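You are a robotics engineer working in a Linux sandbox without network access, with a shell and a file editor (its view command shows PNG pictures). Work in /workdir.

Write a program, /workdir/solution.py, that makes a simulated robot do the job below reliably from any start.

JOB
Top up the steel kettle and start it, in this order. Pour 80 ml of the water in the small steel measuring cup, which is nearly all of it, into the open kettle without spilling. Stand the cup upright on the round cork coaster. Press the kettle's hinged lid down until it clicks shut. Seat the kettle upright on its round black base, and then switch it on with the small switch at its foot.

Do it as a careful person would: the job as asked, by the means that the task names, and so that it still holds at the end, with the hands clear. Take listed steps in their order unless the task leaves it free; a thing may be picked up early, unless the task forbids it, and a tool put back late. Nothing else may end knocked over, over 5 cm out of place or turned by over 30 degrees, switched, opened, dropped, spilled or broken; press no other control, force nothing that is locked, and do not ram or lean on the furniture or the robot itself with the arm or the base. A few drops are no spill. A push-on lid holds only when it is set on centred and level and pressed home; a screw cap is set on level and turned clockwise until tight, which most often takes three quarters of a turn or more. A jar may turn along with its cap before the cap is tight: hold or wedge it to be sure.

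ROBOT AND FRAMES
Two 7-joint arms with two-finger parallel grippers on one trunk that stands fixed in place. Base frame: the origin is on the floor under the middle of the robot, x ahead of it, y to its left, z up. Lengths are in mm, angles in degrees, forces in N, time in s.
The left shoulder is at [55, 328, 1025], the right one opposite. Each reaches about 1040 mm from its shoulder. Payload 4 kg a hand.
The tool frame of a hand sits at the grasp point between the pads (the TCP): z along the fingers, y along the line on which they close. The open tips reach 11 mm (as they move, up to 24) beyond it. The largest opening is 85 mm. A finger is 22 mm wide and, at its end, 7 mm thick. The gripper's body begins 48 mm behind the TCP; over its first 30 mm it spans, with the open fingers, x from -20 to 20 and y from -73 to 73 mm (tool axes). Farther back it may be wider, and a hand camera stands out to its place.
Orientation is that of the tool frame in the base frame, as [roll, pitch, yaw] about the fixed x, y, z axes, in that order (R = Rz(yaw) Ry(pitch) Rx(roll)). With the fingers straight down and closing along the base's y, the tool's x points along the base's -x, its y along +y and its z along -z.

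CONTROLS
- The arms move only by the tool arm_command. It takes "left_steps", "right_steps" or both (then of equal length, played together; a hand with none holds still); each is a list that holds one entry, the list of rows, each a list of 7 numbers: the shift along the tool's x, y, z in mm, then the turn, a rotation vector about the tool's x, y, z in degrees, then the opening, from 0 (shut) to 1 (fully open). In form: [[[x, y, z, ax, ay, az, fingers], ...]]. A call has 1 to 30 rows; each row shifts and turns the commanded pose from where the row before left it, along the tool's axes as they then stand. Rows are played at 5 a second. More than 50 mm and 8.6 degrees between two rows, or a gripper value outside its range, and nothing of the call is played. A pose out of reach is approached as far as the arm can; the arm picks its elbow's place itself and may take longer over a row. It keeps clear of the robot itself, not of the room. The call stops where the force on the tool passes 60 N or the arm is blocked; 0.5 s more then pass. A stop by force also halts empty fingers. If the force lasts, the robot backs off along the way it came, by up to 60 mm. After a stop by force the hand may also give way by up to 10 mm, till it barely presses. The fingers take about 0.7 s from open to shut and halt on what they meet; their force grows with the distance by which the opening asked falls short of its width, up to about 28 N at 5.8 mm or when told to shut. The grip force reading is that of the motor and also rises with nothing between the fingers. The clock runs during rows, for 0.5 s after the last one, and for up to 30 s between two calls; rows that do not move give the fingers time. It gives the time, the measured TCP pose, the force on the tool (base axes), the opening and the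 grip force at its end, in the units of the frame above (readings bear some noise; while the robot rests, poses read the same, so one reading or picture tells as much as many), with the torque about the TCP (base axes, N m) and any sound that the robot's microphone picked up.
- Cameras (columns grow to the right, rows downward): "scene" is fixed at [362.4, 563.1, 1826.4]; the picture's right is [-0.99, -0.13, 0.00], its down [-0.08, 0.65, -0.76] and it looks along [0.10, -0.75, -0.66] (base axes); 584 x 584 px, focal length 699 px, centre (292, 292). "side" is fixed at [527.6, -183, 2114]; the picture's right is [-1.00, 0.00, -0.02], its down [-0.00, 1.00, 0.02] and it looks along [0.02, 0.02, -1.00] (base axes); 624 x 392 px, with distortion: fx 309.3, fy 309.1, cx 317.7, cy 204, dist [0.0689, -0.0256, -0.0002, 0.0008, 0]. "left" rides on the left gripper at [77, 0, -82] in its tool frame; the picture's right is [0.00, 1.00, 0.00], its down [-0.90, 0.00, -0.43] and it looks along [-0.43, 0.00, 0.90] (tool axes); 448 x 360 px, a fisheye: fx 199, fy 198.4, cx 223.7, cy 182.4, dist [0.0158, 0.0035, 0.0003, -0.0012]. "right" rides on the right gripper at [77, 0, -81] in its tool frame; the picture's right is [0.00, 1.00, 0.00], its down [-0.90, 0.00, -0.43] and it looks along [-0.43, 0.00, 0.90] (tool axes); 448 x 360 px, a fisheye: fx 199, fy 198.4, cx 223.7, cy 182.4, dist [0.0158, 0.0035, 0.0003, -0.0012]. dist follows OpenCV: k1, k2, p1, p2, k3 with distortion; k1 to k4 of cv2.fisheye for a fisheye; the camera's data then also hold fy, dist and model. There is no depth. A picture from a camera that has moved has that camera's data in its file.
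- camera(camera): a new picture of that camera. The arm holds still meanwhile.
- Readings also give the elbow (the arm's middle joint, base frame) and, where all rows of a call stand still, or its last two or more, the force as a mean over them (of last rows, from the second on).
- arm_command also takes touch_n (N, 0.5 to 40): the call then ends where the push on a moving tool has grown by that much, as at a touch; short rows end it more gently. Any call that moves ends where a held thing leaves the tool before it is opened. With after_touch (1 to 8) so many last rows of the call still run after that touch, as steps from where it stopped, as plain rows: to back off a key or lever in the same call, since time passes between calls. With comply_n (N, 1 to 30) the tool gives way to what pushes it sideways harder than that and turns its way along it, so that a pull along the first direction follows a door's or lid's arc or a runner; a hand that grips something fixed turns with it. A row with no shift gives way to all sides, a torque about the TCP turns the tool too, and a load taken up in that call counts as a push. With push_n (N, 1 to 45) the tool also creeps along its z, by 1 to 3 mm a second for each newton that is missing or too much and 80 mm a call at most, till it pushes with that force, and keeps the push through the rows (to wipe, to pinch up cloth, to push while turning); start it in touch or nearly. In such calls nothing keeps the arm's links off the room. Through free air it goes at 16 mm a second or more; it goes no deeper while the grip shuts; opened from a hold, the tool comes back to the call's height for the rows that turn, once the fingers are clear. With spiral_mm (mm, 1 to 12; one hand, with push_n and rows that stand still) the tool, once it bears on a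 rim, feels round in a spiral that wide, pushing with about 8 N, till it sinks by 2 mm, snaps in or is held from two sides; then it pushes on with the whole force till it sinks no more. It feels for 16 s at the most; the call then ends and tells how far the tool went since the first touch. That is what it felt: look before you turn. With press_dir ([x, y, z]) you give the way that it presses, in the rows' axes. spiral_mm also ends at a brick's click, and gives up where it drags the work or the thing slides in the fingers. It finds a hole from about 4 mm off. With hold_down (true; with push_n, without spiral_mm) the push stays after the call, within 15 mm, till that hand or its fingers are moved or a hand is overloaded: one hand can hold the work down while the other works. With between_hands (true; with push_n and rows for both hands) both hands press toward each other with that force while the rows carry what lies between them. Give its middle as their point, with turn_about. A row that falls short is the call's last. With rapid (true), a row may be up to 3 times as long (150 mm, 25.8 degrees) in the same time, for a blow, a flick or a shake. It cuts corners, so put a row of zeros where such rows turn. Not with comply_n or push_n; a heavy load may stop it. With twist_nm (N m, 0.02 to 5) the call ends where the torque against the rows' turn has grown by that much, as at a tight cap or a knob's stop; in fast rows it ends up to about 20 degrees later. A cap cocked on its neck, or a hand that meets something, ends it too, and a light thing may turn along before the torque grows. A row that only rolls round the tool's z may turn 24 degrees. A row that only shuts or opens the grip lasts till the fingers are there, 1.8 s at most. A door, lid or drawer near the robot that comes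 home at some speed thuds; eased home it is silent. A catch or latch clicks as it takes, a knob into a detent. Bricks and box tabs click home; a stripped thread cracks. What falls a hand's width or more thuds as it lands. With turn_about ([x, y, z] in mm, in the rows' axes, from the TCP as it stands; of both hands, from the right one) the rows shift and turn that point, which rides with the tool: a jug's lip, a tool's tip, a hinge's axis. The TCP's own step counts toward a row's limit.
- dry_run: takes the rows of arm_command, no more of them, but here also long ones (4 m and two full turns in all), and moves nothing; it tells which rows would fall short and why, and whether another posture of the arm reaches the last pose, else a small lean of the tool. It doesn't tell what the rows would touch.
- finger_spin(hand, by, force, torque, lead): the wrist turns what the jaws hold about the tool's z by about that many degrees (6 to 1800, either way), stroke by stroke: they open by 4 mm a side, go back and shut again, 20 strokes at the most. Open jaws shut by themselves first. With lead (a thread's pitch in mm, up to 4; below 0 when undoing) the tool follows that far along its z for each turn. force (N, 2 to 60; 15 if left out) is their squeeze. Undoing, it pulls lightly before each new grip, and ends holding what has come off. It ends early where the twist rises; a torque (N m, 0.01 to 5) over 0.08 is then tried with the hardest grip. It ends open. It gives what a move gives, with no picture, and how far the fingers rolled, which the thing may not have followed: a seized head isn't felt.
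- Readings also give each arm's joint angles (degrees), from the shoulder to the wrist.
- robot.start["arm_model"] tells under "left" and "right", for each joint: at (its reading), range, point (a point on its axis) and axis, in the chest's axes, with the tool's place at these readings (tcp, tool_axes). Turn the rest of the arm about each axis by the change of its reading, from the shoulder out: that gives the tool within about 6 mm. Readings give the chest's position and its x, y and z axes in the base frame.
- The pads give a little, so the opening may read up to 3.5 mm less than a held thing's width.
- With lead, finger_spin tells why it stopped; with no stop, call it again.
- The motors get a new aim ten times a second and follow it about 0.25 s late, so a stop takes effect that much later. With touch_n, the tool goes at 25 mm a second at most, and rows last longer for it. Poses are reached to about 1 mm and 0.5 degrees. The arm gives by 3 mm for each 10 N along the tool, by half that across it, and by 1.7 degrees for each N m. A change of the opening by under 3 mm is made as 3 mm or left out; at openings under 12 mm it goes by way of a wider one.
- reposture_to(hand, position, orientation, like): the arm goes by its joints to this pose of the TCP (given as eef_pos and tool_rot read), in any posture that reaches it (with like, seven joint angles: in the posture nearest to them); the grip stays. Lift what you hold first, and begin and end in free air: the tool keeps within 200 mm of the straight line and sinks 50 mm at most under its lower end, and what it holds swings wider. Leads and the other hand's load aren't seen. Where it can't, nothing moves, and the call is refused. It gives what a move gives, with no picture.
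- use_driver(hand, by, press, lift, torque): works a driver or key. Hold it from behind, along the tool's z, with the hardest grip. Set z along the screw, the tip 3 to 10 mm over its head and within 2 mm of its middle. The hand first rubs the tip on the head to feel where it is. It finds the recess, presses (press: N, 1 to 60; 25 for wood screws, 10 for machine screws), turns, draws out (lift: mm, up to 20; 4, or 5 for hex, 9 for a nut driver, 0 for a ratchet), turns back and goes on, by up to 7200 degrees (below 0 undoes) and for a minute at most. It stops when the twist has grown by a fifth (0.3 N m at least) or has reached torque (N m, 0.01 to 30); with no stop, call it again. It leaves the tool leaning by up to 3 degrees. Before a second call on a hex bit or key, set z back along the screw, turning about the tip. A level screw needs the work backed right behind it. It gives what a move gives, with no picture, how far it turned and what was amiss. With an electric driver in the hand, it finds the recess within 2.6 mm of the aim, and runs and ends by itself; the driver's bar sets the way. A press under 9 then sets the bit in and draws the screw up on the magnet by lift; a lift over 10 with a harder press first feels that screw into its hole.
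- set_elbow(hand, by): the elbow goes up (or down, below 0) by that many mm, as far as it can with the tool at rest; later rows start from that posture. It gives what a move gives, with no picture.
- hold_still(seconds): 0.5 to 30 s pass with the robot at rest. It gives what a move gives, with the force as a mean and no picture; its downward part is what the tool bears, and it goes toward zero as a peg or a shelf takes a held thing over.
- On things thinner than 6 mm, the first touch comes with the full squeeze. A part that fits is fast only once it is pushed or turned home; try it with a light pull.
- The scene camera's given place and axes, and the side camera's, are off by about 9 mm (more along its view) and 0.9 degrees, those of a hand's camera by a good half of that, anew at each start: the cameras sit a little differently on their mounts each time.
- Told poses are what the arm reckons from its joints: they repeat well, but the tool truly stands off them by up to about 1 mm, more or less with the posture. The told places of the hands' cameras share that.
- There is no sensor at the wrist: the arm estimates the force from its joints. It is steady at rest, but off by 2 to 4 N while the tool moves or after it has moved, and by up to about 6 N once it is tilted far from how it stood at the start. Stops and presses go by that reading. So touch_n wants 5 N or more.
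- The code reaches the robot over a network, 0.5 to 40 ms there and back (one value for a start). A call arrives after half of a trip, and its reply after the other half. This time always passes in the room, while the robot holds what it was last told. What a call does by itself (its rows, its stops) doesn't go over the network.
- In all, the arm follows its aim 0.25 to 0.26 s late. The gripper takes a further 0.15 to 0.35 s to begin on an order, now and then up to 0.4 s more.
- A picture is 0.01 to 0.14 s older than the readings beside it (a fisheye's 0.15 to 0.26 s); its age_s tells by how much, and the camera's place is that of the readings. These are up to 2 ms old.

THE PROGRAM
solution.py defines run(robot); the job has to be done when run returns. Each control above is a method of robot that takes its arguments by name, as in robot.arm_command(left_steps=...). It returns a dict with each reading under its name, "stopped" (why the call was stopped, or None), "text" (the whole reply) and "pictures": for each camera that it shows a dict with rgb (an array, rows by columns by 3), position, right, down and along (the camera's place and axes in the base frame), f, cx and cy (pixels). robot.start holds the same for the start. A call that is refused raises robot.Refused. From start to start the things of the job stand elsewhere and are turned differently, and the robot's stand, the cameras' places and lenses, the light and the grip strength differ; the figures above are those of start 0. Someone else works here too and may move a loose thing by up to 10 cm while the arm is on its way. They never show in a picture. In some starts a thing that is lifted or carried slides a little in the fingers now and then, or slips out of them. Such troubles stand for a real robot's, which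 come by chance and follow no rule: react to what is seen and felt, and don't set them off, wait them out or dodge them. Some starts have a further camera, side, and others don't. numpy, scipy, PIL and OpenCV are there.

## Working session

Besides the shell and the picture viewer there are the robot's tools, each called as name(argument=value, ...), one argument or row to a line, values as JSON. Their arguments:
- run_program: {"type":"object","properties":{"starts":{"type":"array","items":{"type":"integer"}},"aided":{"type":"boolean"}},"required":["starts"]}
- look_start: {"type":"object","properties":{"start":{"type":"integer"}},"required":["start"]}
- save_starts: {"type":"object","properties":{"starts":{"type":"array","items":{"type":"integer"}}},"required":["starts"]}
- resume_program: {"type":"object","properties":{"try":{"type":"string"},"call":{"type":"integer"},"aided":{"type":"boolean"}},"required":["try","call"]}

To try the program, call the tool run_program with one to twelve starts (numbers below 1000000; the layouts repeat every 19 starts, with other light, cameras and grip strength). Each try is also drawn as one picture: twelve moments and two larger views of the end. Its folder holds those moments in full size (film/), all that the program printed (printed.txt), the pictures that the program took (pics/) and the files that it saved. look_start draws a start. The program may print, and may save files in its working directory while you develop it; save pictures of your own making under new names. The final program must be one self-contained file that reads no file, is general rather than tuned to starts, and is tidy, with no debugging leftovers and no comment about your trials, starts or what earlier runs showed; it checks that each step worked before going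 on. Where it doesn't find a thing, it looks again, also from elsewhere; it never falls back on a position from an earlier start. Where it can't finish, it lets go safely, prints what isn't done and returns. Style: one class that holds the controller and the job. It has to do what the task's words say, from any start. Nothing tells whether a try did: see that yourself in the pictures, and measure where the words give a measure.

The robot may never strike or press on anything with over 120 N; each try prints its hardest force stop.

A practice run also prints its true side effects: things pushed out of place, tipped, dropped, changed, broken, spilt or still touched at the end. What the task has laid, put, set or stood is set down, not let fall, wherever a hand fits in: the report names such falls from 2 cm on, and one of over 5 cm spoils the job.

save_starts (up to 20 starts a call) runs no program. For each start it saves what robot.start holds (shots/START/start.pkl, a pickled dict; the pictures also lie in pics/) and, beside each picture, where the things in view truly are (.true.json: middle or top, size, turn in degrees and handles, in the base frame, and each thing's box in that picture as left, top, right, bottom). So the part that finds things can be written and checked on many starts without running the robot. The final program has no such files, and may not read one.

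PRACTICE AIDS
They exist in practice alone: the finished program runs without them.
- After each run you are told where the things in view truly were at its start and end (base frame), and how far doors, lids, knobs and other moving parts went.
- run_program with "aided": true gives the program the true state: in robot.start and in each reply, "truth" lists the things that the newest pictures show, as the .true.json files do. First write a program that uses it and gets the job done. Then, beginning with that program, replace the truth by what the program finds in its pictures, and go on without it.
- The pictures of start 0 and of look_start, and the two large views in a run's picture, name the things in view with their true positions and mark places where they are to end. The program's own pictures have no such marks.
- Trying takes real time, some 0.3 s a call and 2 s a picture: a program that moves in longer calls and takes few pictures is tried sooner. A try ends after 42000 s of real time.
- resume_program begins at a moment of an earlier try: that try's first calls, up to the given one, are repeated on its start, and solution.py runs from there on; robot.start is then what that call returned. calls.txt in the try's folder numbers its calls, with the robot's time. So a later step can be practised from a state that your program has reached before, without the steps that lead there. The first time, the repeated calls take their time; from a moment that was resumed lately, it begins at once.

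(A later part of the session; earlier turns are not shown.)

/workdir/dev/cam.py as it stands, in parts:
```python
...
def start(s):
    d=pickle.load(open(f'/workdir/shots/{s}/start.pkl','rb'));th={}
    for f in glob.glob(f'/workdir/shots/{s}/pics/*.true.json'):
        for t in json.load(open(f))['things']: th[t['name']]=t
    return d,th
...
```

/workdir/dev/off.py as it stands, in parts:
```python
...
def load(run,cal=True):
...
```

View /workdir/runs/046_start109/film.png

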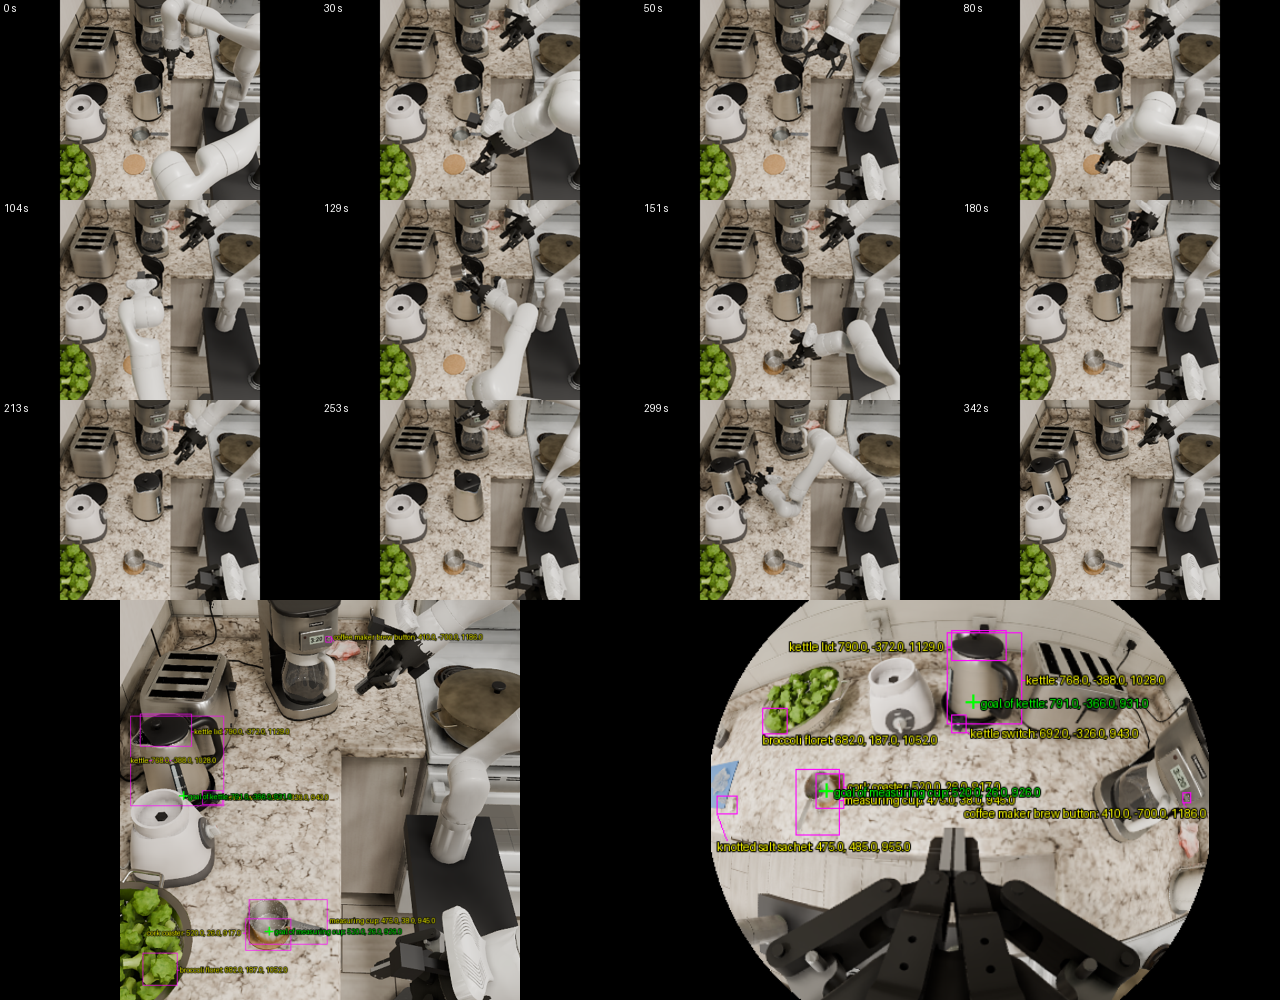

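```bash
cd /workdir; cat runs/046_start109/calls.txt | cut -c1-170 | sed -n 20,100p
```

```text
20 49.8 s reposture_to
21 49.8 s camera
22 66.6 s reposture_to
23 68.5 s reposture_to
24 69.3 s arm_command
25 72.0 s reposture_to
26 74.2 s reposture_to
27 74.2 s camera
28 74.3 s camera
29 74.3 s camera
30 76.7 s arm_command
31 80.2 s reposture_to
32 82.3 s reposture_to
33 86.0 s reposture_to
34 89.7 s reposture_to
35 89.7 s camera
36 92.8 s arm_command
37 92.8 s camera
38 94.2 s arm_command
39 95.3 s arm_command
40 97.3 s hold_still
41 97.3 s camera
42 104.0 s arm_command
43 106.1 s hold_still
44 106.1 s camera
45 106.2 s camera
46 106.2 s camera
47 109.8 s arm_command
48 112.3 s arm_command
49 112.3 s camera
50 112.4 s camera
51 112.4 s camera
52 113.5 s camera
53 113.5 s camera
54 119.0 s arm_command
55 124.4 s arm_command
56 128.9 s hold_still
57 133.6 s arm_command
58 136.1 s arm_command
59 136.1 s camera
60 136.3 s camera
61 140.3 s arm_command
62 140.3 s camera
63 140.4 s camera
64 140.4 s camera
65 143.9 s arm_command
66 145.8 s arm_command
67 146.9 s arm_command
68 150.2 s arm_command
69 151.5 s arm_command
70 155.3 s reposture_to
71 158.7 s reposture_to
72 161.8 s reposture_to
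73 161.8 s camera
74 161.9 s camera
75 164.1 s reposture_to
76 166.0 s reposture_to
77 166.7 s arm_command
78 168.9 s reposture_to
79 170.8 s reposture_to
80 170.8 s camera
81 173.1 s arm_command
82 176.7 s reposture_to
83 179.8 s reposture_to
84 183.0 s reposture_to
85 183.0 s camera
86 184.4 s arm_command
87 187.5 s arm_command
88 190.1 s arm_command
89 193.7 s arm_command
90 195.0 s arm_command
91 196.7 s arm_command
92 199.4 s reposture_to
93 201.7 s reposture_to
94 201.8 s camera
95 202.2 s camera
96 203.0 s arm_command
97 205.2 s reposture_to
98 207.1 s reposture_to
99 207.1 s camera
100 207.5 s camera
```

run_program(
  starts=[112,113,95,96,97,98],
)

```text
start 112: the program ran to its end; ended at 379 s after 167 calls; force stops 0; side effects: none; picture: runs/047_start112/film.png
truly, at the start (base frame, mm): measuring cup middle [420.0, -163.0, 940.0], turned -126.0 degrees; kettle middle [439.0, -350.0, 1012.0], turned -180.0 degrees; cork coaster middle [436.0, 261.0, 916.0], turned -89.0 degrees; kettle lid middle [417.0, -351.0, 1170.0], turned to 81.9 degrees (shut 0.0, open 82.0); kettle base top [741.0, -366.0, 931.0], turned 180.0 degrees; kettle switch middle [415.0, -253.0, 936.0], turned to -0.0 degrees (shut 0.0, open 14.0); blender base dial middle [617.0, -182.0, 984.0], turned to 0.0 degrees (shut 0.0, open 140.0); knotted salt sachet middle [425.0, 485.0, 955.0], turned 180.0 degrees; blender base middle [715.0, -165.0, 996.0], turned -80.0 degrees; broccoli floret middle [632.0, 187.0, 1052.0], turned -104.0 degrees; broccoli floret middle [652.0, 208.0, 1008.0], turned -107.0 degrees; broccoli floret middle [633.0, 151.0, 1013.0], turned -31.0 degrees; broccoli floret middle [691.0, 216.0, 1027.0], turned 177.0 degrees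; broccoli floret middle [691.0, 44.0, 1037.0], turned 105.0 degrees; broccoli floret middle [675.0, 164.0, 1038.0], turned 90.0 degrees; kettle base middle [741.0, -366.0, 925.0], turned -150.0 degrees
truly, at the end (base frame, mm): measuring cup middle [410.0, 291.0, 945.0], turned 132.0 degrees; kettle middle [717.0, -387.0, 1028.0], turned -140.0 degrees; cork coaster middle [436.0, 260.0, 917.0], turned -89.0 degrees; kettle lid middle [739.0, -369.0, 1129.0], turned to -0.0 degrees (shut 0.0, open 82.0); kettle base top [741.0, -366.0, 931.0], turned 180.0 degrees; kettle switch middle [637.0, -329.0, 943.0], turned to 14.0 degrees (shut 0.0, open 14.0); coffee maker brew button middle [360.0, -700.0, 1186.0], slid to -0.0 (shut 0.0, open 3.0); knotted salt sachet middle [425.0, 485.0, 955.0], turned 180.0 degrees; broccoli floret middle [632.0, 187.0, 1052.0], turned -104.0 degrees; broccoli floret middle [652.0, 208.0, 1008.0], turned -107.0 degrees; blender base dial middle [617.0, -182.0, 984.0], turned to 0.0 degrees (shut 0.0, open 140.0); broccoli floret middle [633.0, 151.0, 1013.0], turned -31.0 degrees
truly, parts that move: kettle lid turns from 0 (shut) to 82 (open) degrees: 81.9 at the start, -0 to 81.9 on the way, -0 at the end; kettle switch turns from 0 (shut) to 14 (open) degrees: -0 at the start, -0 to 14 on the way, 14 at the end; blender base dial turns from 0 (shut) to 140 (open) degrees: 0 at the start, 0 to 0 on the way, 0 at the end; coffee maker brew button slides from 0 (shut) to 3 (open) mm: -0 at the start, -0 to -0 on the way, -0 at the end; breakfast top drawer slides from 0 (shut) to 400 (open) mm: 0 at the start, 0 to 0 on the way, 0 at the end; toaster cancel button slides from 0 (shut) to 2 (open) mm: -0 at the start, -0 to -0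 on the way, -0 at the end; toaster lever slides from 0 (shut) to 74 (open) mm: -0 at the start, -0 to -0 on the way, -0 at the end; toaster browning dial turns from 0 (shut) to 250 (open) degrees: 100 at the start, 100 to 100 on the way, 100 at the end

start 113: the program ran to its end; ended at 380 s after 170 calls; force stops 0; side effects: none; picture: runs/047_start113/film.png
truly, at the start (base frame, mm): measuring cup middle [509.0, -157.0, 940.0], turned -113.0 degrees; kettle middle [498.0, -386.0, 1012.0], turned -179.0 degrees; cork coaster middle [571.0, 116.0, 916.0], turned 155.0 degrees; kettle lid middle [476.0, -387.0, 1170.0], turned to 81.9 degrees (shut 0.0, open 82.0); kettle base top [841.0, -366.0, 931.0], turned 180.0 degrees; kettle switch middle [472.0, -290.0, 936.0], turned to -0.0 degrees (shut 0.0, open 14.0); knotted salt sachet middle [525.0, 485.0, 955.0], turned 180.0 degrees; coffee maker brew button middle [460.0, -700.0, 1186.0], slid to -0.0 (shut 0.0, open 3.0); broccoli floret middle [732.0, 187.0, 1052.0], turned -104.0 degrees; blender base dial middle [717.0, -182.0, 984.0], turned to 0.0 degrees (shut 0.0, open 140.0); broccoli floret middle [752.0, 208.0, 1008.0], turned -107.0 degrees; broccoli floret middle [733.0, 151.0, 1013.0], turned -31.0 degrees; crumpled freezer bag middle [620.0, 640.0, 931.0], turned 180.0 degrees; broccoli floret middle [775.0, 164.0, 1038.0], turned 90.0 degrees; broccoli floret middle [791.0, 216.0, 1027.0], turned 177.0 degrees
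truly, at the end (base frame, mm): measuring cup middle [545.0, 150.0, 945.0], turned 130.0 degrees; kettle middle [819.0, -389.0, 1028.0], turned -142.0 degrees; cork coaster middle [571.0, 115.0, 917.0], turned 156.0 degrees; kettle lid middle [841.0, -372.0, 1129.0], turned to -0.0 degrees (shut 0.0, open 82.0); kettle base top [841.0, -366.0, 931.0], turned 180.0 degrees; kettle switch middle [741.0, -329.0, 943.0], turned to 14.0 degrees (shut 0.0, open 14.0); coffee maker brew button middle [460.0, -700.0, 1186.0], slid to -0.0 (shut 0.0, open 3.0); knotted salt sachet middle [525.0, 485.0, 955.0], turned 180.0 degrees
truly, parts that move: kettle lid turns from 0 (shut) to 82 (open) degrees: 81.9 at the start, -0 to 81.9 on the way, -0 at the end; kettle switch turns from 0 (shut) to 14 (open) degrees: -0 at the start, -0 to 14 on the way, 14 at the end; coffee maker brew button slides from 0 (shut) to 3 (open) mm: -0 at the start, -0 to -0 on the way, -0 at the end; blender base dial turns from 0 (shut) to 140 (open) degrees: 0 at the start, 0 to 0 on the way, 0 at the end; breakfast top drawer slides from 0 (shut) to 400 (open) mm: 0 at the start, 0 to 0 on the way, 0 at the end; coffee maker lid turns from 0 (shut) to 100 (open) degrees: -0 at the start, -0 to -0 on the way, -0 at the end; toaster browning dial turns from 0 (shut) to 250 (open) degrees: 100 at the start, 100 to 100 on the way, 100 at the end; toaster lever slides from 0 (shut) to 74 (open) mm: -0 at the start, -0 to -0 on the way, -0 at the end

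start 95: the program ran to its end; ended at 362 s after 165 calls; force stops 0; side effects: none; picture: runs/047_start95/film.png
truly, at the start (base frame, mm): measuring cup middle [484.0, -205.0, 940.0], turned -1.0 degrees; kettle middle [515.0, -399.0, 1012.0], turned -133.0 degrees; cork coaster middle [504.0, -3.0, 916.0], turned 170.0 degrees; kettle lid middle [500.0, -415.0, 1170.0], turned to 81.9 degrees (shut 0.0, open 82.0); kettle base top [841.0, -416.0, 931.0], turned 180.0 degrees; kettle switch middle [428.0, -351.0, 936.0], turned to -0.0 degrees (shut 0.0, open 14.0); knotted salt sachet middle [525.0, 435.0, 955.0], turned 180.0 degrees; blender base dial middle [717.0, -232.0, 984.0], turned to 0.0 degrees (shut 0.0, open 140.0); crumpled freezer bag middle [620.0, 590.0, 931.0], turned 180.0 degrees; broccoli floret middle [732.0, 137.0, 1052.0], turned -104.0 degrees; coffee maker brew button middle [460.0, -750.0, 1186.0], slid to -0.0 (shut 0.0, open 3.0); broccoli floret middle [752.0, 158.0, 1008.0], turned -107.0 degrees; small cutting board middle [610.0, 635.0, 916.0], turned -180.0 degrees; broccoli floret middle [733.0, 101.0, 1013.0], turned -31.0 degrees
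truly, at the end (base frame, mm): measuring cup middle [496.0, 36.0, 945.0], turned 101.0 degrees; kettle middle [817.0, -434.0, 1028.0], turned -147.0 degrees; cork coaster middle [504.0, -3.0, 917.0], turned 169.0 degrees; kettle lid middle [841.0, -419.0, 1129.0], turned to -0.0 degrees (shut 0.0, open 82.0); kettle base top [841.0, -416.0, 931.0], turned 180.0 degrees; kettle switch middle [745.0, -367.0, 943.0], turned to 14.0 degrees (shut 0.0, open 14.0); knotted salt sachet middle [525.0, 435.0, 955.0], turned 180.0 degrees
truly, parts that move: kettle lid turns from 0 (shut) to 82 (open) degrees: 81.9 at the start, -0 to 81.9 on the way, -0 at the end; kettle switch turns from 0 (shut) to 14 (open) degrees: -0 at the start, -0 to 14 on the way, 14 at the end; blender base dial turns from 0 (shut) to 140 (open) degrees: 0 at the start, 0 to 0 on the way, 0 at the end; coffee maker brew button slides from 0 (shut) to 3 (open) mm: -0 at the start, -0 to -0 on the way, -0 at the end; breakfast top drawer slides from 0 (shut) to 400 (open) mm: 0 at the start, 0 to 0 on the way, 0 at the end; coffee maker lid turns from 0 (shut) to 100 (open) degrees: -0 at the start, -0 to -0 on the way, -0 at the end; toaster lever slides from 0 (shut) to 74 (open) mm: -0 at the start, -0 to -0 on the way, -0 at the end; toaster browning dial turns from 0 (shut) to 250 (open) degrees: 100 at the start, 100 to 100 on the way, 100 at the end

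start 96: the program ran to its end; ended at 328 s after 150 calls; force stops 0; side effects: none; picture: runs/047_start96/film.png
truly, at the start (base frame, mm): measuring cup middle [474.0, -164.0, 940.0], turned 106.0 degrees; kettle middle [539.0, -350.0, 1012.0], turned -180.0 degrees; cork coaster middle [473.0, 237.0, 916.0], turned -35.0 degrees; kettle lid middle [517.0, -351.0, 1170.0], turned to 81.9 degrees (shut 0.0, open 82.0); kettle base top [841.0, -366.0, 931.0], turned 180.0 degrees; kettle switch middle [515.0, -253.0, 936.0], turned to -0.0 degrees (shut 0.0, open 14.0); knotted salt sachet middle [525.0, 485.0, 955.0], turned 180.0 degrees; broccoli floret middle [732.0, 187.0, 1052.0], turned -104.0 degrees; blender base dial middle [717.0, -182.0, 984.0], turned to 0.0 degrees (shut 0.0, open 140.0); broccoli floret middle [752.0, 208.0, 1008.0], turned -107.0 degrees; broccoli floret middle [733.0, 151.0, 1013.0], turned -31.0 degrees; crumpled freezer bag middle [620.0, 640.0, 931.0], turned 180.0 degrees; broccoli floret middle [775.0, 164.0, 1038.0], turned 90.0 degrees; broccoli floret middle [791.0, 216.0, 1027.0], turned 177.0 degrees
truly, at the end (base frame, mm): measuring cup middle [459.0, 270.0, 945.0], turned 114.0 degrees; kettle middle [815.0, -389.0, 1028.0], turned -144.0 degrees; cork coaster middle [473.0, 237.0, 917.0], turned -35.0 degrees; kettle lid middle [838.0, -373.0, 1129.0], turned to -0.0 degrees (shut 0.0, open 82.0); kettle base top [841.0, -366.0, 931.0], turned 180.0 degrees; kettle switch middle [740.0, -325.0, 943.0], turned to 14.0 degrees (shut 0.0, open 14.0); coffee maker brew button middle [460.0, -700.0, 1186.0], slid to -0.0 (shut 0.0, open 3.0); knotted salt sachet middle [525.0, 485.0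, 955.0], turned 180.0 degrees
truly, parts that move: kettle lid turns from 0 (shut) to 82 (open) degrees: 81.9 at the start, -0 to 81.9 on the way, -0 at the end; kettle switch turns from 0 (shut) to 14 (open) degrees: -0 at the start, -0 to 14 on the way, 14 at the end; blender base dial turns from 0 (shut) to 140 (open) degrees: 0 at the start, 0 to 0 on the way, 0 at the end; coffee maker brew button slides from 0 (shut) to 3 (open) mm: -0 at the start, -0 to -0 on the way, -0 at the end; breakfast top drawer slides from 0 (shut) to 400 (open) mm: 0 at the start, 0 to 0 on the way, 0 at the end; toaster lever slides from 0 (shut) to 74 (open) mm: -0 at the start, -0 to -0 on the way, -0 at the end; toaster browning dial turns from 0 (shut) to 250 (open) degrees: 100 at the start, 100 to 100 on the way, 100 at the end; toaster cancel button slides from 0 (shut) to 2 (open) mm: -0 at the start, -0 to -0 on the way, -0 at the end

start 97: the program ran to its end; ended at 538 s after 228 calls; force stops 0; side effects: none; picture: runs/047_start97/film.png
truly, at the start (base frame, mm): measuring cup middle [513.0, -23.0, 940.0], turned 94.0 degrees; kettle middle [511.0, -257.0, 1012.0], turned -176.0 degrees; cork coaster middle [454.0, 152.0, 916.0], turned -113.0 degrees; kettle lid middle [489.0, -259.0, 1170.0], turned to 81.9 degrees (shut 0.0, open 82.0); kettle base top [791.0, -366.0, 931.0], turned 180.0 degrees; kettle switch middle [481.0, -162.0, 936.0], turned to -0.0 degrees (shut 0.0, open 14.0); knotted salt sachet middle [475.0, 485.0, 955.0], turned 180.0 degrees; broccoli floret middle [682.0, 187.0, 1052.0], turned -104.0 degrees; blender base dial middle [667.0, -182.0, 984.0], turned to 0.0 degrees (shut 0.0, open 140.0); broccoli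 floret middle [702.0, 208.0, 1008.0], turned -107.0 degrees; broccoli floret middle [683.0, 151.0, 1013.0], turned -31.0 degrees; broccoli floret middle [741.0, 216.0, 1027.0], turned 177.0 degrees; broccoli floret middle [725.0, 164.0, 1038.0], turned 90.0 degrees; broccoli floret middle [712.0, 116.0, 1032.0], turned -129.0 degrees; crumpled freezer bag middle [570.0, 640.0, 931.0], turned 180.0 degrees; broccoli floret middle [700.0, 107.0, 988.0], turned 165.0 degrees
truly, at the end (base frame, mm): measuring cup middle [442.0, 193.0, 945.0], turned 106.0 degrees; kettle middle [763.0, -388.0, 1028.0], turned -137.0 degrees; cork coaster middle [454.0, 151.0, 917.0], turned -113.0 degrees; kettle lid middle [783.0, -369.0, 1129.0], turned to -0.0 degrees (shut 0.0, open 82.0); kettle base top [791.0, -366.0, 931.0], turned 180.0 degrees; kettle switch middle [680.0, -335.0, 943.0], turned to 14.0 degrees (shut 0.0, open 14.0); coffee maker brew button middle [410.0, -700.0, 1186.0], slid to -0.0 (shut 0.0, open 3.0); knotted salt sachet middle [475.0, 485.0, 955.0], turned 180.0 degrees; broccoli floret middle [682.0, 187.0, 1052.0], turned -104.0 degrees
truly, parts that move: kettle lid turns from 0 (shut) to 82 (open) degrees: 81.9 at the start, -0 to 81.9 on the way, -0 at the end; kettle switch turns from 0 (shut) to 14 (open) degrees: -0 at the start, -0 to 14 on the way, 14 at the end; blender base dial turns from 0 (shut) to 140 (open) degrees: 0 at the start, 0 to 0 on the way, 0 at the end; coffee maker brew button slides from 0 (shut) to 3 (open) mm: -0 at the start, -0 to -0 on the way, -0 at the end; toaster lever slides from 0 (shut) to 74 (open) mm: -0 at the start, -0 to -0 on the way, -0 at the end; toaster browning dial turns from 0 (shut) to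 250 (open) degrees: 100 at the start, 100 to 100 on the way, 100 at the end; toaster cancel button slides from 0 (shut) to 2 (open) mm: -0 at the start, -0 to -0 on the way, -0 at the end; coffee maker lid turns from 0 (shut) to 100 (open) degrees: -0 at the start, -0 to -0 on the way, -0 at the end
Could not seat the kettle on its base yet: stopped in row 5 (right hand): the arm was blocked; the commanded pose is now the measured one
Could not seat the kettle on its base yet: the kettle does not sit amid its base

start 98: the program ran to its end; ended at 336 s after 153 calls; force stops 0; side effects: none; picture: runs/047_start98/film.png
truly, at the start (base frame, mm): measuring cup middle [410.0, -101.0, 940.0], turned 48.0 degrees; kettle middle [450.0, -321.0, 1012.0], turned -168.0 degrees; cork coaster middle [406.0, 248.0, 916.0], turned -30.0 degrees; kettle lid middle [428.0, -326.0, 1170.0], turned to 81.9 degrees (shut 0.0, open 82.0); kettle base top [741.0, -366.0, 931.0], turned 180.0 degrees; kettle switch middle [407.0, -232.0, 936.0], turned to 0.0 degrees (shut 0.0, open 14.0); knotted salt sachet middle [425.0, 485.0, 955.0], turned 180.0 degrees; broccoli floret middle [632.0, 187.0, 1052.0], turned -104.0 degrees; blender base dial middle [617.0, -182.0, 984.0], turned to 0.0 degrees (shut 0.0, open 140.0); broccoli floret middle [652.0, 208.0, 1008.0], turned -107.0 degrees; broccoli floret middle [633.0, 151.0, 1013.0], turned -31.0 degrees; broccoli floret middle [691.0, 216.0, 1027.0], turned 177.0 degrees; broccoli floret middle [675.0, 164.0, 1038.0], turned 90.0 degrees; broccoli floret middle [662.0, 116.0, 1032.0], turned -129.0 degrees; broccoli floret middle [707.0, 232.0, 981.0], turned 49.0 degrees; broccoli floret middle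 [650.0, 107.0, 988.0], turned 165.0 degrees
truly, at the end (base frame, mm): measuring cup middle [384.0, 282.0, 945.0], turned 121.0 degrees; kettle middle [717.0, -385.0, 1028.0], turned -143.0 degrees; cork coaster middle [406.0, 248.0, 917.0], turned -30.0 degrees; kettle lid middle [740.0, -368.0, 1129.0], turned to -0.0 degrees (shut 0.0, open 82.0); kettle base top [741.0, -366.0, 931.0], turned 180.0 degrees; kettle switch middle [641.0, -322.0, 943.0], turned to 14.0 degrees (shut 0.0, open 14.0); coffee maker brew button middle [360.0, -700.0, 1186.0], slid to -0.0 (shut 0.0, open 3.0); knotted salt sachet middle [425.0, 485.0, 955.0], turned 180.0 degrees; broccoli floret middle [632.0, 187.0, 1052.0], turned -104.0 degrees; broccoli floret middle [652.0, 208.0, 1008.0], turned -107.0 degrees; blender base dial middle [617.0, -182.0, 984.0], turned to 0.0 degrees (shut 0.0, open 140.0); broccoli floret middle [633.0, 151.0, 1013.0], turned -31.0 degrees
truly, parts that move: kettle lid turns from 0 (shut) to 82 (open) degrees: 81.9 at the start, -0 to 81.9 on the way, -0 at the end; kettle switch turns from 0 (shut) to 14 (open) degrees: 0 at the start, 0 to 14 on the way, 14 at the end; blender base dial turns from 0 (shut) to 140 (open) degrees: 0 at the start, 0 to 0 on the way, 0 at the end; coffee maker brew button slides from 0 (shut) to 3 (open) mm: -0 at the start, -0 to -0 on the way, -0 at the end; breakfast top drawer slides from 0 (shut) to 400 (open) mm: 0 at the start, 0 to 0 on the way, 0 at the end; toaster lever slides from 0 (shut) to 74 (open) mm: -0 at the start, -0 to -0 on the way, -0 at the end; toaster browning dial turns from 0 (shut) to 250 (open) degrees: 100 at the start, 100 to 100 on the way, 100 at the end; toaster cancel button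 slides from 0 (shut) to 2 (open) mm: -0 at the start, -0 to -0 on the way, -0 at the end
```

```bash
cd /workdir; sed -n 105,228p runs/047_start97/calls.txt | cut -c1-200 | tr '\n' ';'; echo; ls runs/047_start97 runs/047_start97/film; ls runs/047_start97/pics | tr '\n' ' '
```

```text
105 204.6 s arm_command;106 207.1 s reposture_to;107 208.7 s reposture_to;108 208.7 s camera;109 212.3 s arm_command;110 213.6 s arm_command;111 218.0 s arm_command;112 221.7 s arm_command;113 223.8 s arm_command;114 227.1 s arm_command;115 228.2 s arm_command;116 232.5 s reposture_to;117 236.1 s reposture_to;118 236.2 s camera;119 238.0 s arm_command;120 242.5 s reposture_to;121 245.2 s reposture_to;122 247.9 s reposture_to;123 250.6 s reposture_to;124 255.9 s arm_command;125 255.9 s camera;126 259.3 s arm_command;127 261.0 s arm_command;128 262.4 s arm_command;129 265.0 s arm_command;130 270.2 s arm_command;131 271.6 s arm_command;132 277.8 s arm_command;133 282.9 s arm_command;134 284.7 s arm_command;135 287.4 s arm_command;136 291.6 s arm_command;137 298.5 s arm_command;138 300.0 s arm_command;139 303.7 s reposture_to;140 306.9 s reposture_to;141 310.0 s reposture_to;142 313.3 s reposture_to;143 313.3 s camera;144 313.8 s camera;145 316.2 s reposture_to;146 317.7 s reposture_to;147 317.7 s camera;148 319.4 s arm_command;149 323.6 s reposture_to;150 327.1 s reposture_to;151 330.4 s reposture_to;152 333.7 s reposture_to;153 339.0 s arm_command;154 339.0 s camera;155 342.5 s arm_command;156 344.2 s arm_command;157 345.8 s arm_command;158 348.4 s arm_command;159 353.7 s arm_command;160 360.2 s arm_command;161 364.7 s arm_command;162 366.2 s arm_command;163 371.2 s arm_command;164 378.1 s arm_command;165 379.2 s arm_command;166 382.1 s reposture_to;167 384.5 s reposture_to;168 386.8 s reposture_to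;169 389.2 s reposture_to;170 389.2 s camera;171 391.5 s reposture_to;172 393.2 s reposture_to;173 394.3 s reposture_to;174 394.3 s camera;175 397.2 s reposture_to;176 397.2 s camera;177 400.3 s reposture_to;178 403.5 s reposture_to;179 403.5 s camera;180 406.0 s reposture_to;181 408.2 s reposture_to;182 409.5 s reposture_to;183 409.6 s camera;184 411.3 s reposture_to;185 411.3 s camera;186 413.6 s reposture_to;187 415.9 s reposture_to;188 415.9 s camera;189 441.4 s arm_command;190 444.3 s reposture_to;191 445.9 s reposture_to;192 445.9 s camera;193 447.2 s arm_command;194 448.5 s reposture_to;195 449.3 s reposture_to;196 449.3 s camera;197 451.0 s arm_command;198 455.8 s reposture_to;199 459.2 s reposture_to;200 462.5 s reposture_to;201 465.9 s reposture_to;202 471.2 s arm_command;203 471.2 s camera;204 474.2 s arm_command;205 475.9 s arm_command;206 477.5 s arm_command;207 480.8 s arm_command;208 482.5 s arm_command;209 488.2 s arm_command;210 490.2 s arm_command;211 495.2 s arm_command;212 502.1 s arm_command;213 503.2 s arm_command;214 506.2 s reposture_to;215 508.7 s reposture_to;216 511.1 s reposture_to;217 513.6 s reposture_to;218 513.6 s camera;219 515.6 s arm_command;220 519.4 s reposture_to;221 522.5 s reposture_to;222 522.5 s camera;223 525.0 s arm_command;224 529.1 s arm_command;225 531.4 s arm_command;226 531.5 s camera;227 534.8 s reposture_to;228 538.0 s reposture_to;
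runs/047_start97:
calls.txt
film
film.png
pics
printed.txt
solution.py

runs/047_start97/film:
00_0s.png
01_34s.png
02_68s.png
03_92s.png
04_117s.png
05_155s.png
06_183s.png
07_232s.png
08_278s.png
09_354s.png
10_441s.png
11_538s.png
000_left.json 000_left.png 000_right.json 000_right.png 000_scene.json 000_scene.png 000_side.json 000_side.png 008_left.json 008_left.png 012_left.json 012_left.png 016_left.json 016_left.png 020_right.json 020_right.png 024_right.json 024_right.png 028_right.json 028_right.png 036_left.json 036_left.png 037_left.json 037_left.png 038_right.json 038_right.png 046_left.json 046_left.png 049_left.json 049_left.png 053_left.json 053_left.png 057_left.json 057_left.png 058_left.json 058_left.png 059_right.json 059_right.png 063_left.json 063_left.png 064_left.json 064_left.png 065_right.json 065_right.png 066_left.json 066_left.png 067_right.json 067_right.png 076_left.json 076_left.png 077_left.json 077_left.png 079_left.json 079_left.png 080_left.json 080_left.png 081_right.json 081_right.png 092_left.json 092_left.png 093_right.json 093_right.png 100_right.json 100_right.png 105_right.json 105_right.png 115_right.json 115_right.png 116_right.json 116_right.png 121_right.json 121_right.png 122_right.json 122_right.png 125_right.json 125_right.png 131_right.json 131_right.png 143_right.json 143_right.png 151_right.json 151_right.png 172_right.json 172_right.png 173_right.json 173_right.png 177_right.json 177_right.png 185_right.json 185_right.png 203_right.json 203_right.png 207_left.json 207_left.png 209_left.json 209_left.png 213_left.json 213_left.png 217_right.json 217_right.png 219_right.json 219_right.png 222_right.json 222_right.png 227_right.json 227_right.png 231_right.json 231_right.png 239_right.json 239_right.png 255_right.json 255_right.png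 260_right.json 260_right.png 264_right.json 264_right.png 
```

View /workdir/runs/047_start97/film.png

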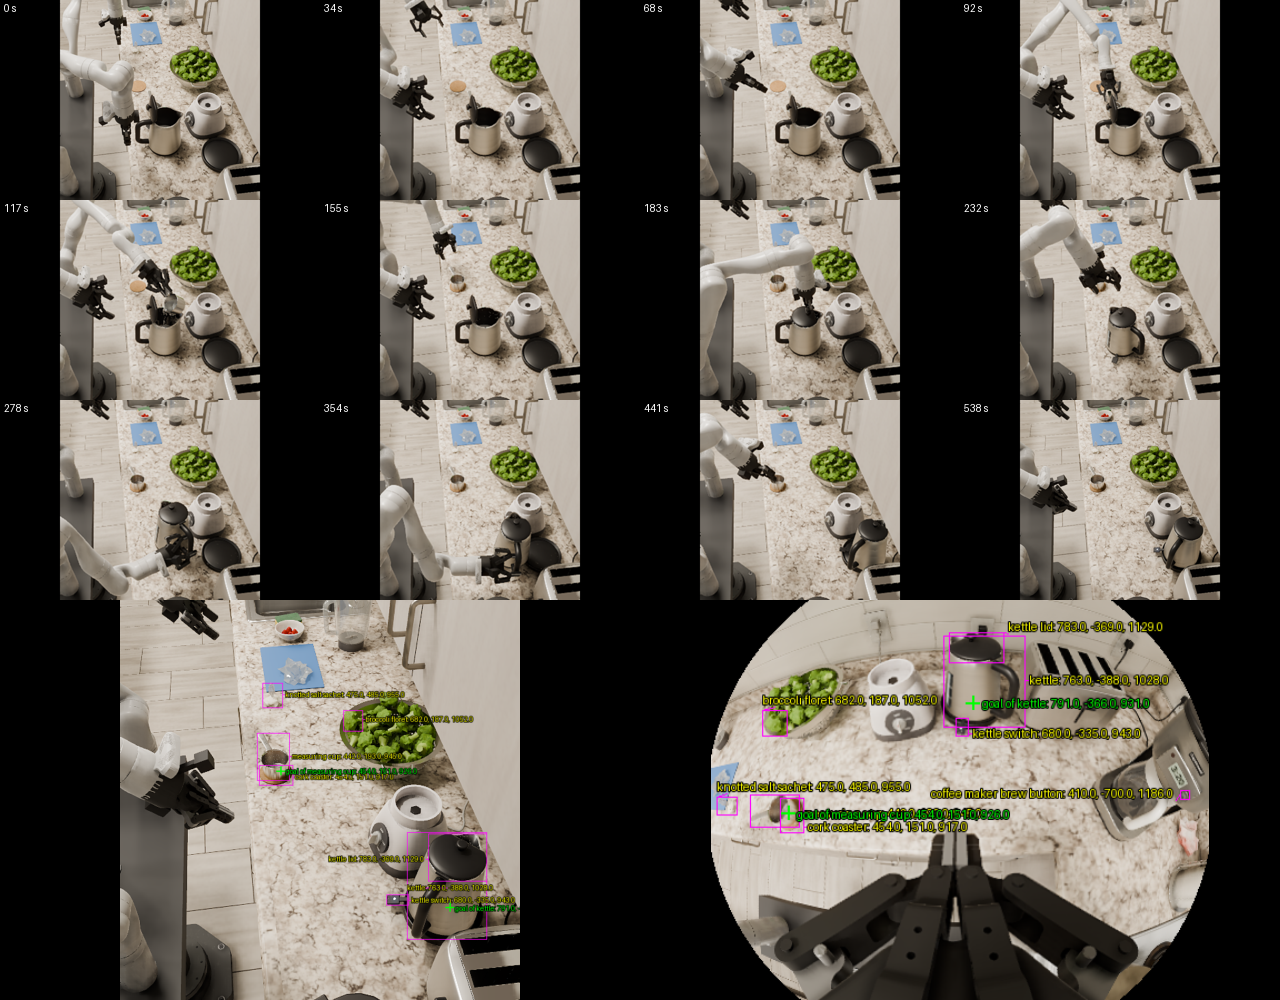

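```bash
cd /workdir; cat > solution.py <<'E'
import numpy as np, pickle
from PIL import Image
def run(robot):
    s=robot.start
    print(s['text'][:1500])
    for c in ('scene','side','right','left'):
        try:
            r=robot.camera(camera=c); Image.fromarray(r['pictures'][c]['rgb']).save(f'probe_{c}.png')
        except Exception as e: print(c,e)
    r=robot.hold_still(seconds=1); print(r['text'][:900])
E
```

```text
(no output)
```

resume_program(
  try="047_start97",
  call=131,
)

```text
start 97: the program ran to its end; ended at 274 s after 5 calls; force stops 0; side effects: kettle is still touched; picture: runs/048_start97/film.png
truly, at the start (base frame, mm): measuring cup middle [513.0, -23.0, 940.0], turned 94.0 degrees; kettle middle [511.0, -257.0, 1012.0], turned -176.0 degrees; cork coaster middle [454.0, 152.0, 916.0], turned -113.0 degrees; kettle lid middle [489.0, -259.0, 1170.0], turned to 81.9 degrees (shut 0.0, open 82.0); kettle base top [791.0, -366.0, 931.0], turned 180.0 degrees; kettle switch middle [481.0, -162.0, 936.0], turned to -0.0 degrees (shut 0.0, open 14.0); knotted salt sachet middle [475.0, 485.0, 955.0], turned 180.0 degrees; broccoli floret middle [682.0, 187.0, 1052.0], turned -104.0 degrees; blender base dial middle [667.0, -182.0, 984.0], turned to 0.0 degrees (shut 0.0, open 140.0); broccoli floret middle [702.0, 208.0, 1008.0], turned -107.0 degrees; broccoli floret middle [683.0, 151.0, 1013.0], turned -31.0 degrees; broccoli floret middle [741.0, 216.0, 1027.0], turned 177.0 degrees; broccoli floret middle [725.0, 164.0, 1038.0], turned 90.0 degrees; broccoli floret middle [712.0, 116.0, 1032.0], turned -129.0 degrees; crumpled freezer bag middle [570.0, 640.0, 931.0], turned 180.0 degrees; broccoli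 floret middle [700.0, 107.0, 988.0], turned 165.0 degrees
truly, at the end (base frame, mm): measuring cup middle [442.0, 193.0, 945.0], turned 106.0 degrees; kettle middle [655.0, -395.0, 1044.0], turned -120.0 degrees; cork coaster middle [454.0, 151.0, 917.0], turned -113.0 degrees; kettle lid middle [674.0, -375.0, 1145.0], turned to -0.0 degrees (shut 0.0, open 82.0); kettle base top [791.0, -366.0, 931.0], turned 180.0 degrees; kettle switch middle [556.0, -364.0, 973.0], turned to 0.0 degrees (shut 0.0, open 14.0); toaster cancel button middle [691.0, -611.0, 951.0], slid to -0.0 (shut 0.0, open 2.0); toaster browning dial middle [686.0, -671.0, 951.0], turned to 100.0 degrees (shut 0.0, open 250.0); toaster lever middle [790.0, -645.0, 1035.0], slid to -0.0 (shut 0.0, open 74.0); kettle base middle [791.0, -366.0, 925.0], turned -150.0 degrees; toaster middle [807.0, -645.0, 1006.0], turned -92.0 degrees; blender base dial middle [667.0, -182.0, 984.0], turned to 0.0 degrees (shut 0.0, open 140.0); kettle base cord middle [931.0, -413.0, 952.0]; blender base middle [765.0, -165.0, 996.0], turned -80.0 degrees; kettle base plug middle [978.0, -400.0, 1075.0], turned -90.0 degrees; coffee maker middle [491.0, -811.0, 1084.0], turned -158.0 degrees
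truly, parts that move: kettle lid turns from 0 (shut) to 82 (open) degrees: 81.9 at the start, -0 to 81.9 on the way, -0 at the end; kettle switch turns from 0 (shut) to 14 (open) degrees: -0 at the start, -0 to -0 on the way, 0 at the end; blender base dial turns from 0 (shut) to 140 (open) degrees: 0 at the start, 0 to 0 on the way, 0 at the end; toaster lever slides from 0 (shut) to 74 (open) mm: -0 at the start, -0 to -0 on the way, -0 at the end; coffee maker lid turns from 0 (shut) to 100 (open) degrees: -0 at the start, -0 to -0 on the way, -0 at the end; toaster cancel button slides from 0 (shut) to 2 (open) mm: -0 at the start, -0 to -0 on the way, -0 at the end; toaster browning dial turns from 0 (shut) to 250 (open) degrees: 100 at the start, 100 to 100 on the way, 100 at the end
time_s: 271.6
left_eef_pos: [328.5, 328.3, 1292.9]
left_tool_rot: [-179.8, -44.1, 0.0]
left_wrist_force: [0.3, 0.3, -0.3]
left_ft_torque: [0.03, 0.08, -0.05]
left_grip_width: 84.8
left_finger_force: 0.1
left_joint angles: [0.0, -33.1, -0.2, 97.1, 0.3, 71.9, -0.3]
left_elbow: [-170.1, 335.1, 1377.0]
right_eef_pos: [606.5, -472.6, 1066.7]
right_tool_rot: [-105.8, -41.0, -98.2]
right_wrist_force: [-7.0, 0.8, -15.0]
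right_ft_torque: [-1.1, -0.07, 0.38]
right_grip_width: 61.6
right_finger_force: 16.2
right_joint angles: [-30.6, 22.3, -25.7, 137.0, -16.2, -58.3, -32.3]
right_elbow: [192.0, -415.3, 1415.0]
right joints allow a turn about the tool's z of: [260.0, -360.0]
chest position: [0.1, -0.1, 1024.7]
chest axes: [[1.0, 0.0002, -0.0002], [-0.0002, 1.0, 0.0003], [0.0002, -0.0003, 1.0]]
stops so far: 1
stopped in row 5 (right hand): the arm was blocked; the commanded pose is now the measured one
time_s: 273.7
left_eef_pos: [328.8, 328.2, 1292.7]
left_tool_rot: [-179.8, -44.1, 0.0]
left_wrist_force: [0.5, 0.2, -0.6]
left_mean force: [0.53, 0.21, -0.61]
left_ft_torque: [0.05, 0.04, 0.0]
left_grip_width: 84.8
left_finger_force: 0.1
left_joint angles: [0.0, -33.1, -0.3, 97.1, 0.3, 71.9, -0.3]
left_elbow: [-168.9, 335.0, 1377.0]
right_eef_pos: [607.1, -473.6, 1071.0]
right_tool_rot: [-103.3, -41.2, -100.2]
right_wrist_force: [-2.9, 1.4, -14.4]
right_mean force: [-2.64, 1.45, -14.42]
right_ft_torque: [-1.31, 1.02, 0.02]
right_grip_width: 61.6
right_finger_force: 16.9
right_joint angles: [-30.1, 23.4, -25.6, 137.5, -16.0, -61.8, -32.5]
right_elbow: [199.0, -418.1, 1411.9]
chest position: [0.2, -0.1, 1024.7]
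chest axes: [[1.0, 0.0, -0.0003], [0.0, 1.0, 0.0002], [0.0003, -0.0002, 1.0]]
stops so far: 1
```

```bash
cd /workdir; cp dev/final.py solution.py; ls runs | tail -2
```

```text
047_start98
048_start97
```

```bash
cd /workdir; ls runs/048_start97; python - <<'E'
from PIL import Image
import pickle,glob,numpy as np
d='runs/048_start97/'
ims=[Image.open(d+f'probe_{c}.png') for c in('scene','side','right','left') if glob.glob(d+f'probe_{c}.png')]
W=Image.new('RGB',(1400,1160))
W.paste(ims[0].resize((780,780)),(0,0)); W.paste(ims[1],(780,0)); W.paste(ims[2],(780,400)); 
if len(ims)>3: W.paste(ims[3],(0,790))
W.save('dev/a.jpg',quality=90)
s=pickle.load(open(sorted(glob.glob('shots/*/start.pkl'))[0],'rb'))
print(s['arm_model']['right']['range'])
E
```

```text
calls.txt
film
film.png
pics
printed.txt
probe_left.png
probe_right.png
probe_scene.png
probe_side.png
solution.py
[[-175.0, 175.0], [-126.0, 126.0], [-175.0, 175.0], [2.0, 145.0], [-175.0, 175.0], [-117.0, 117.0], [-175.0, 175.0]]
```

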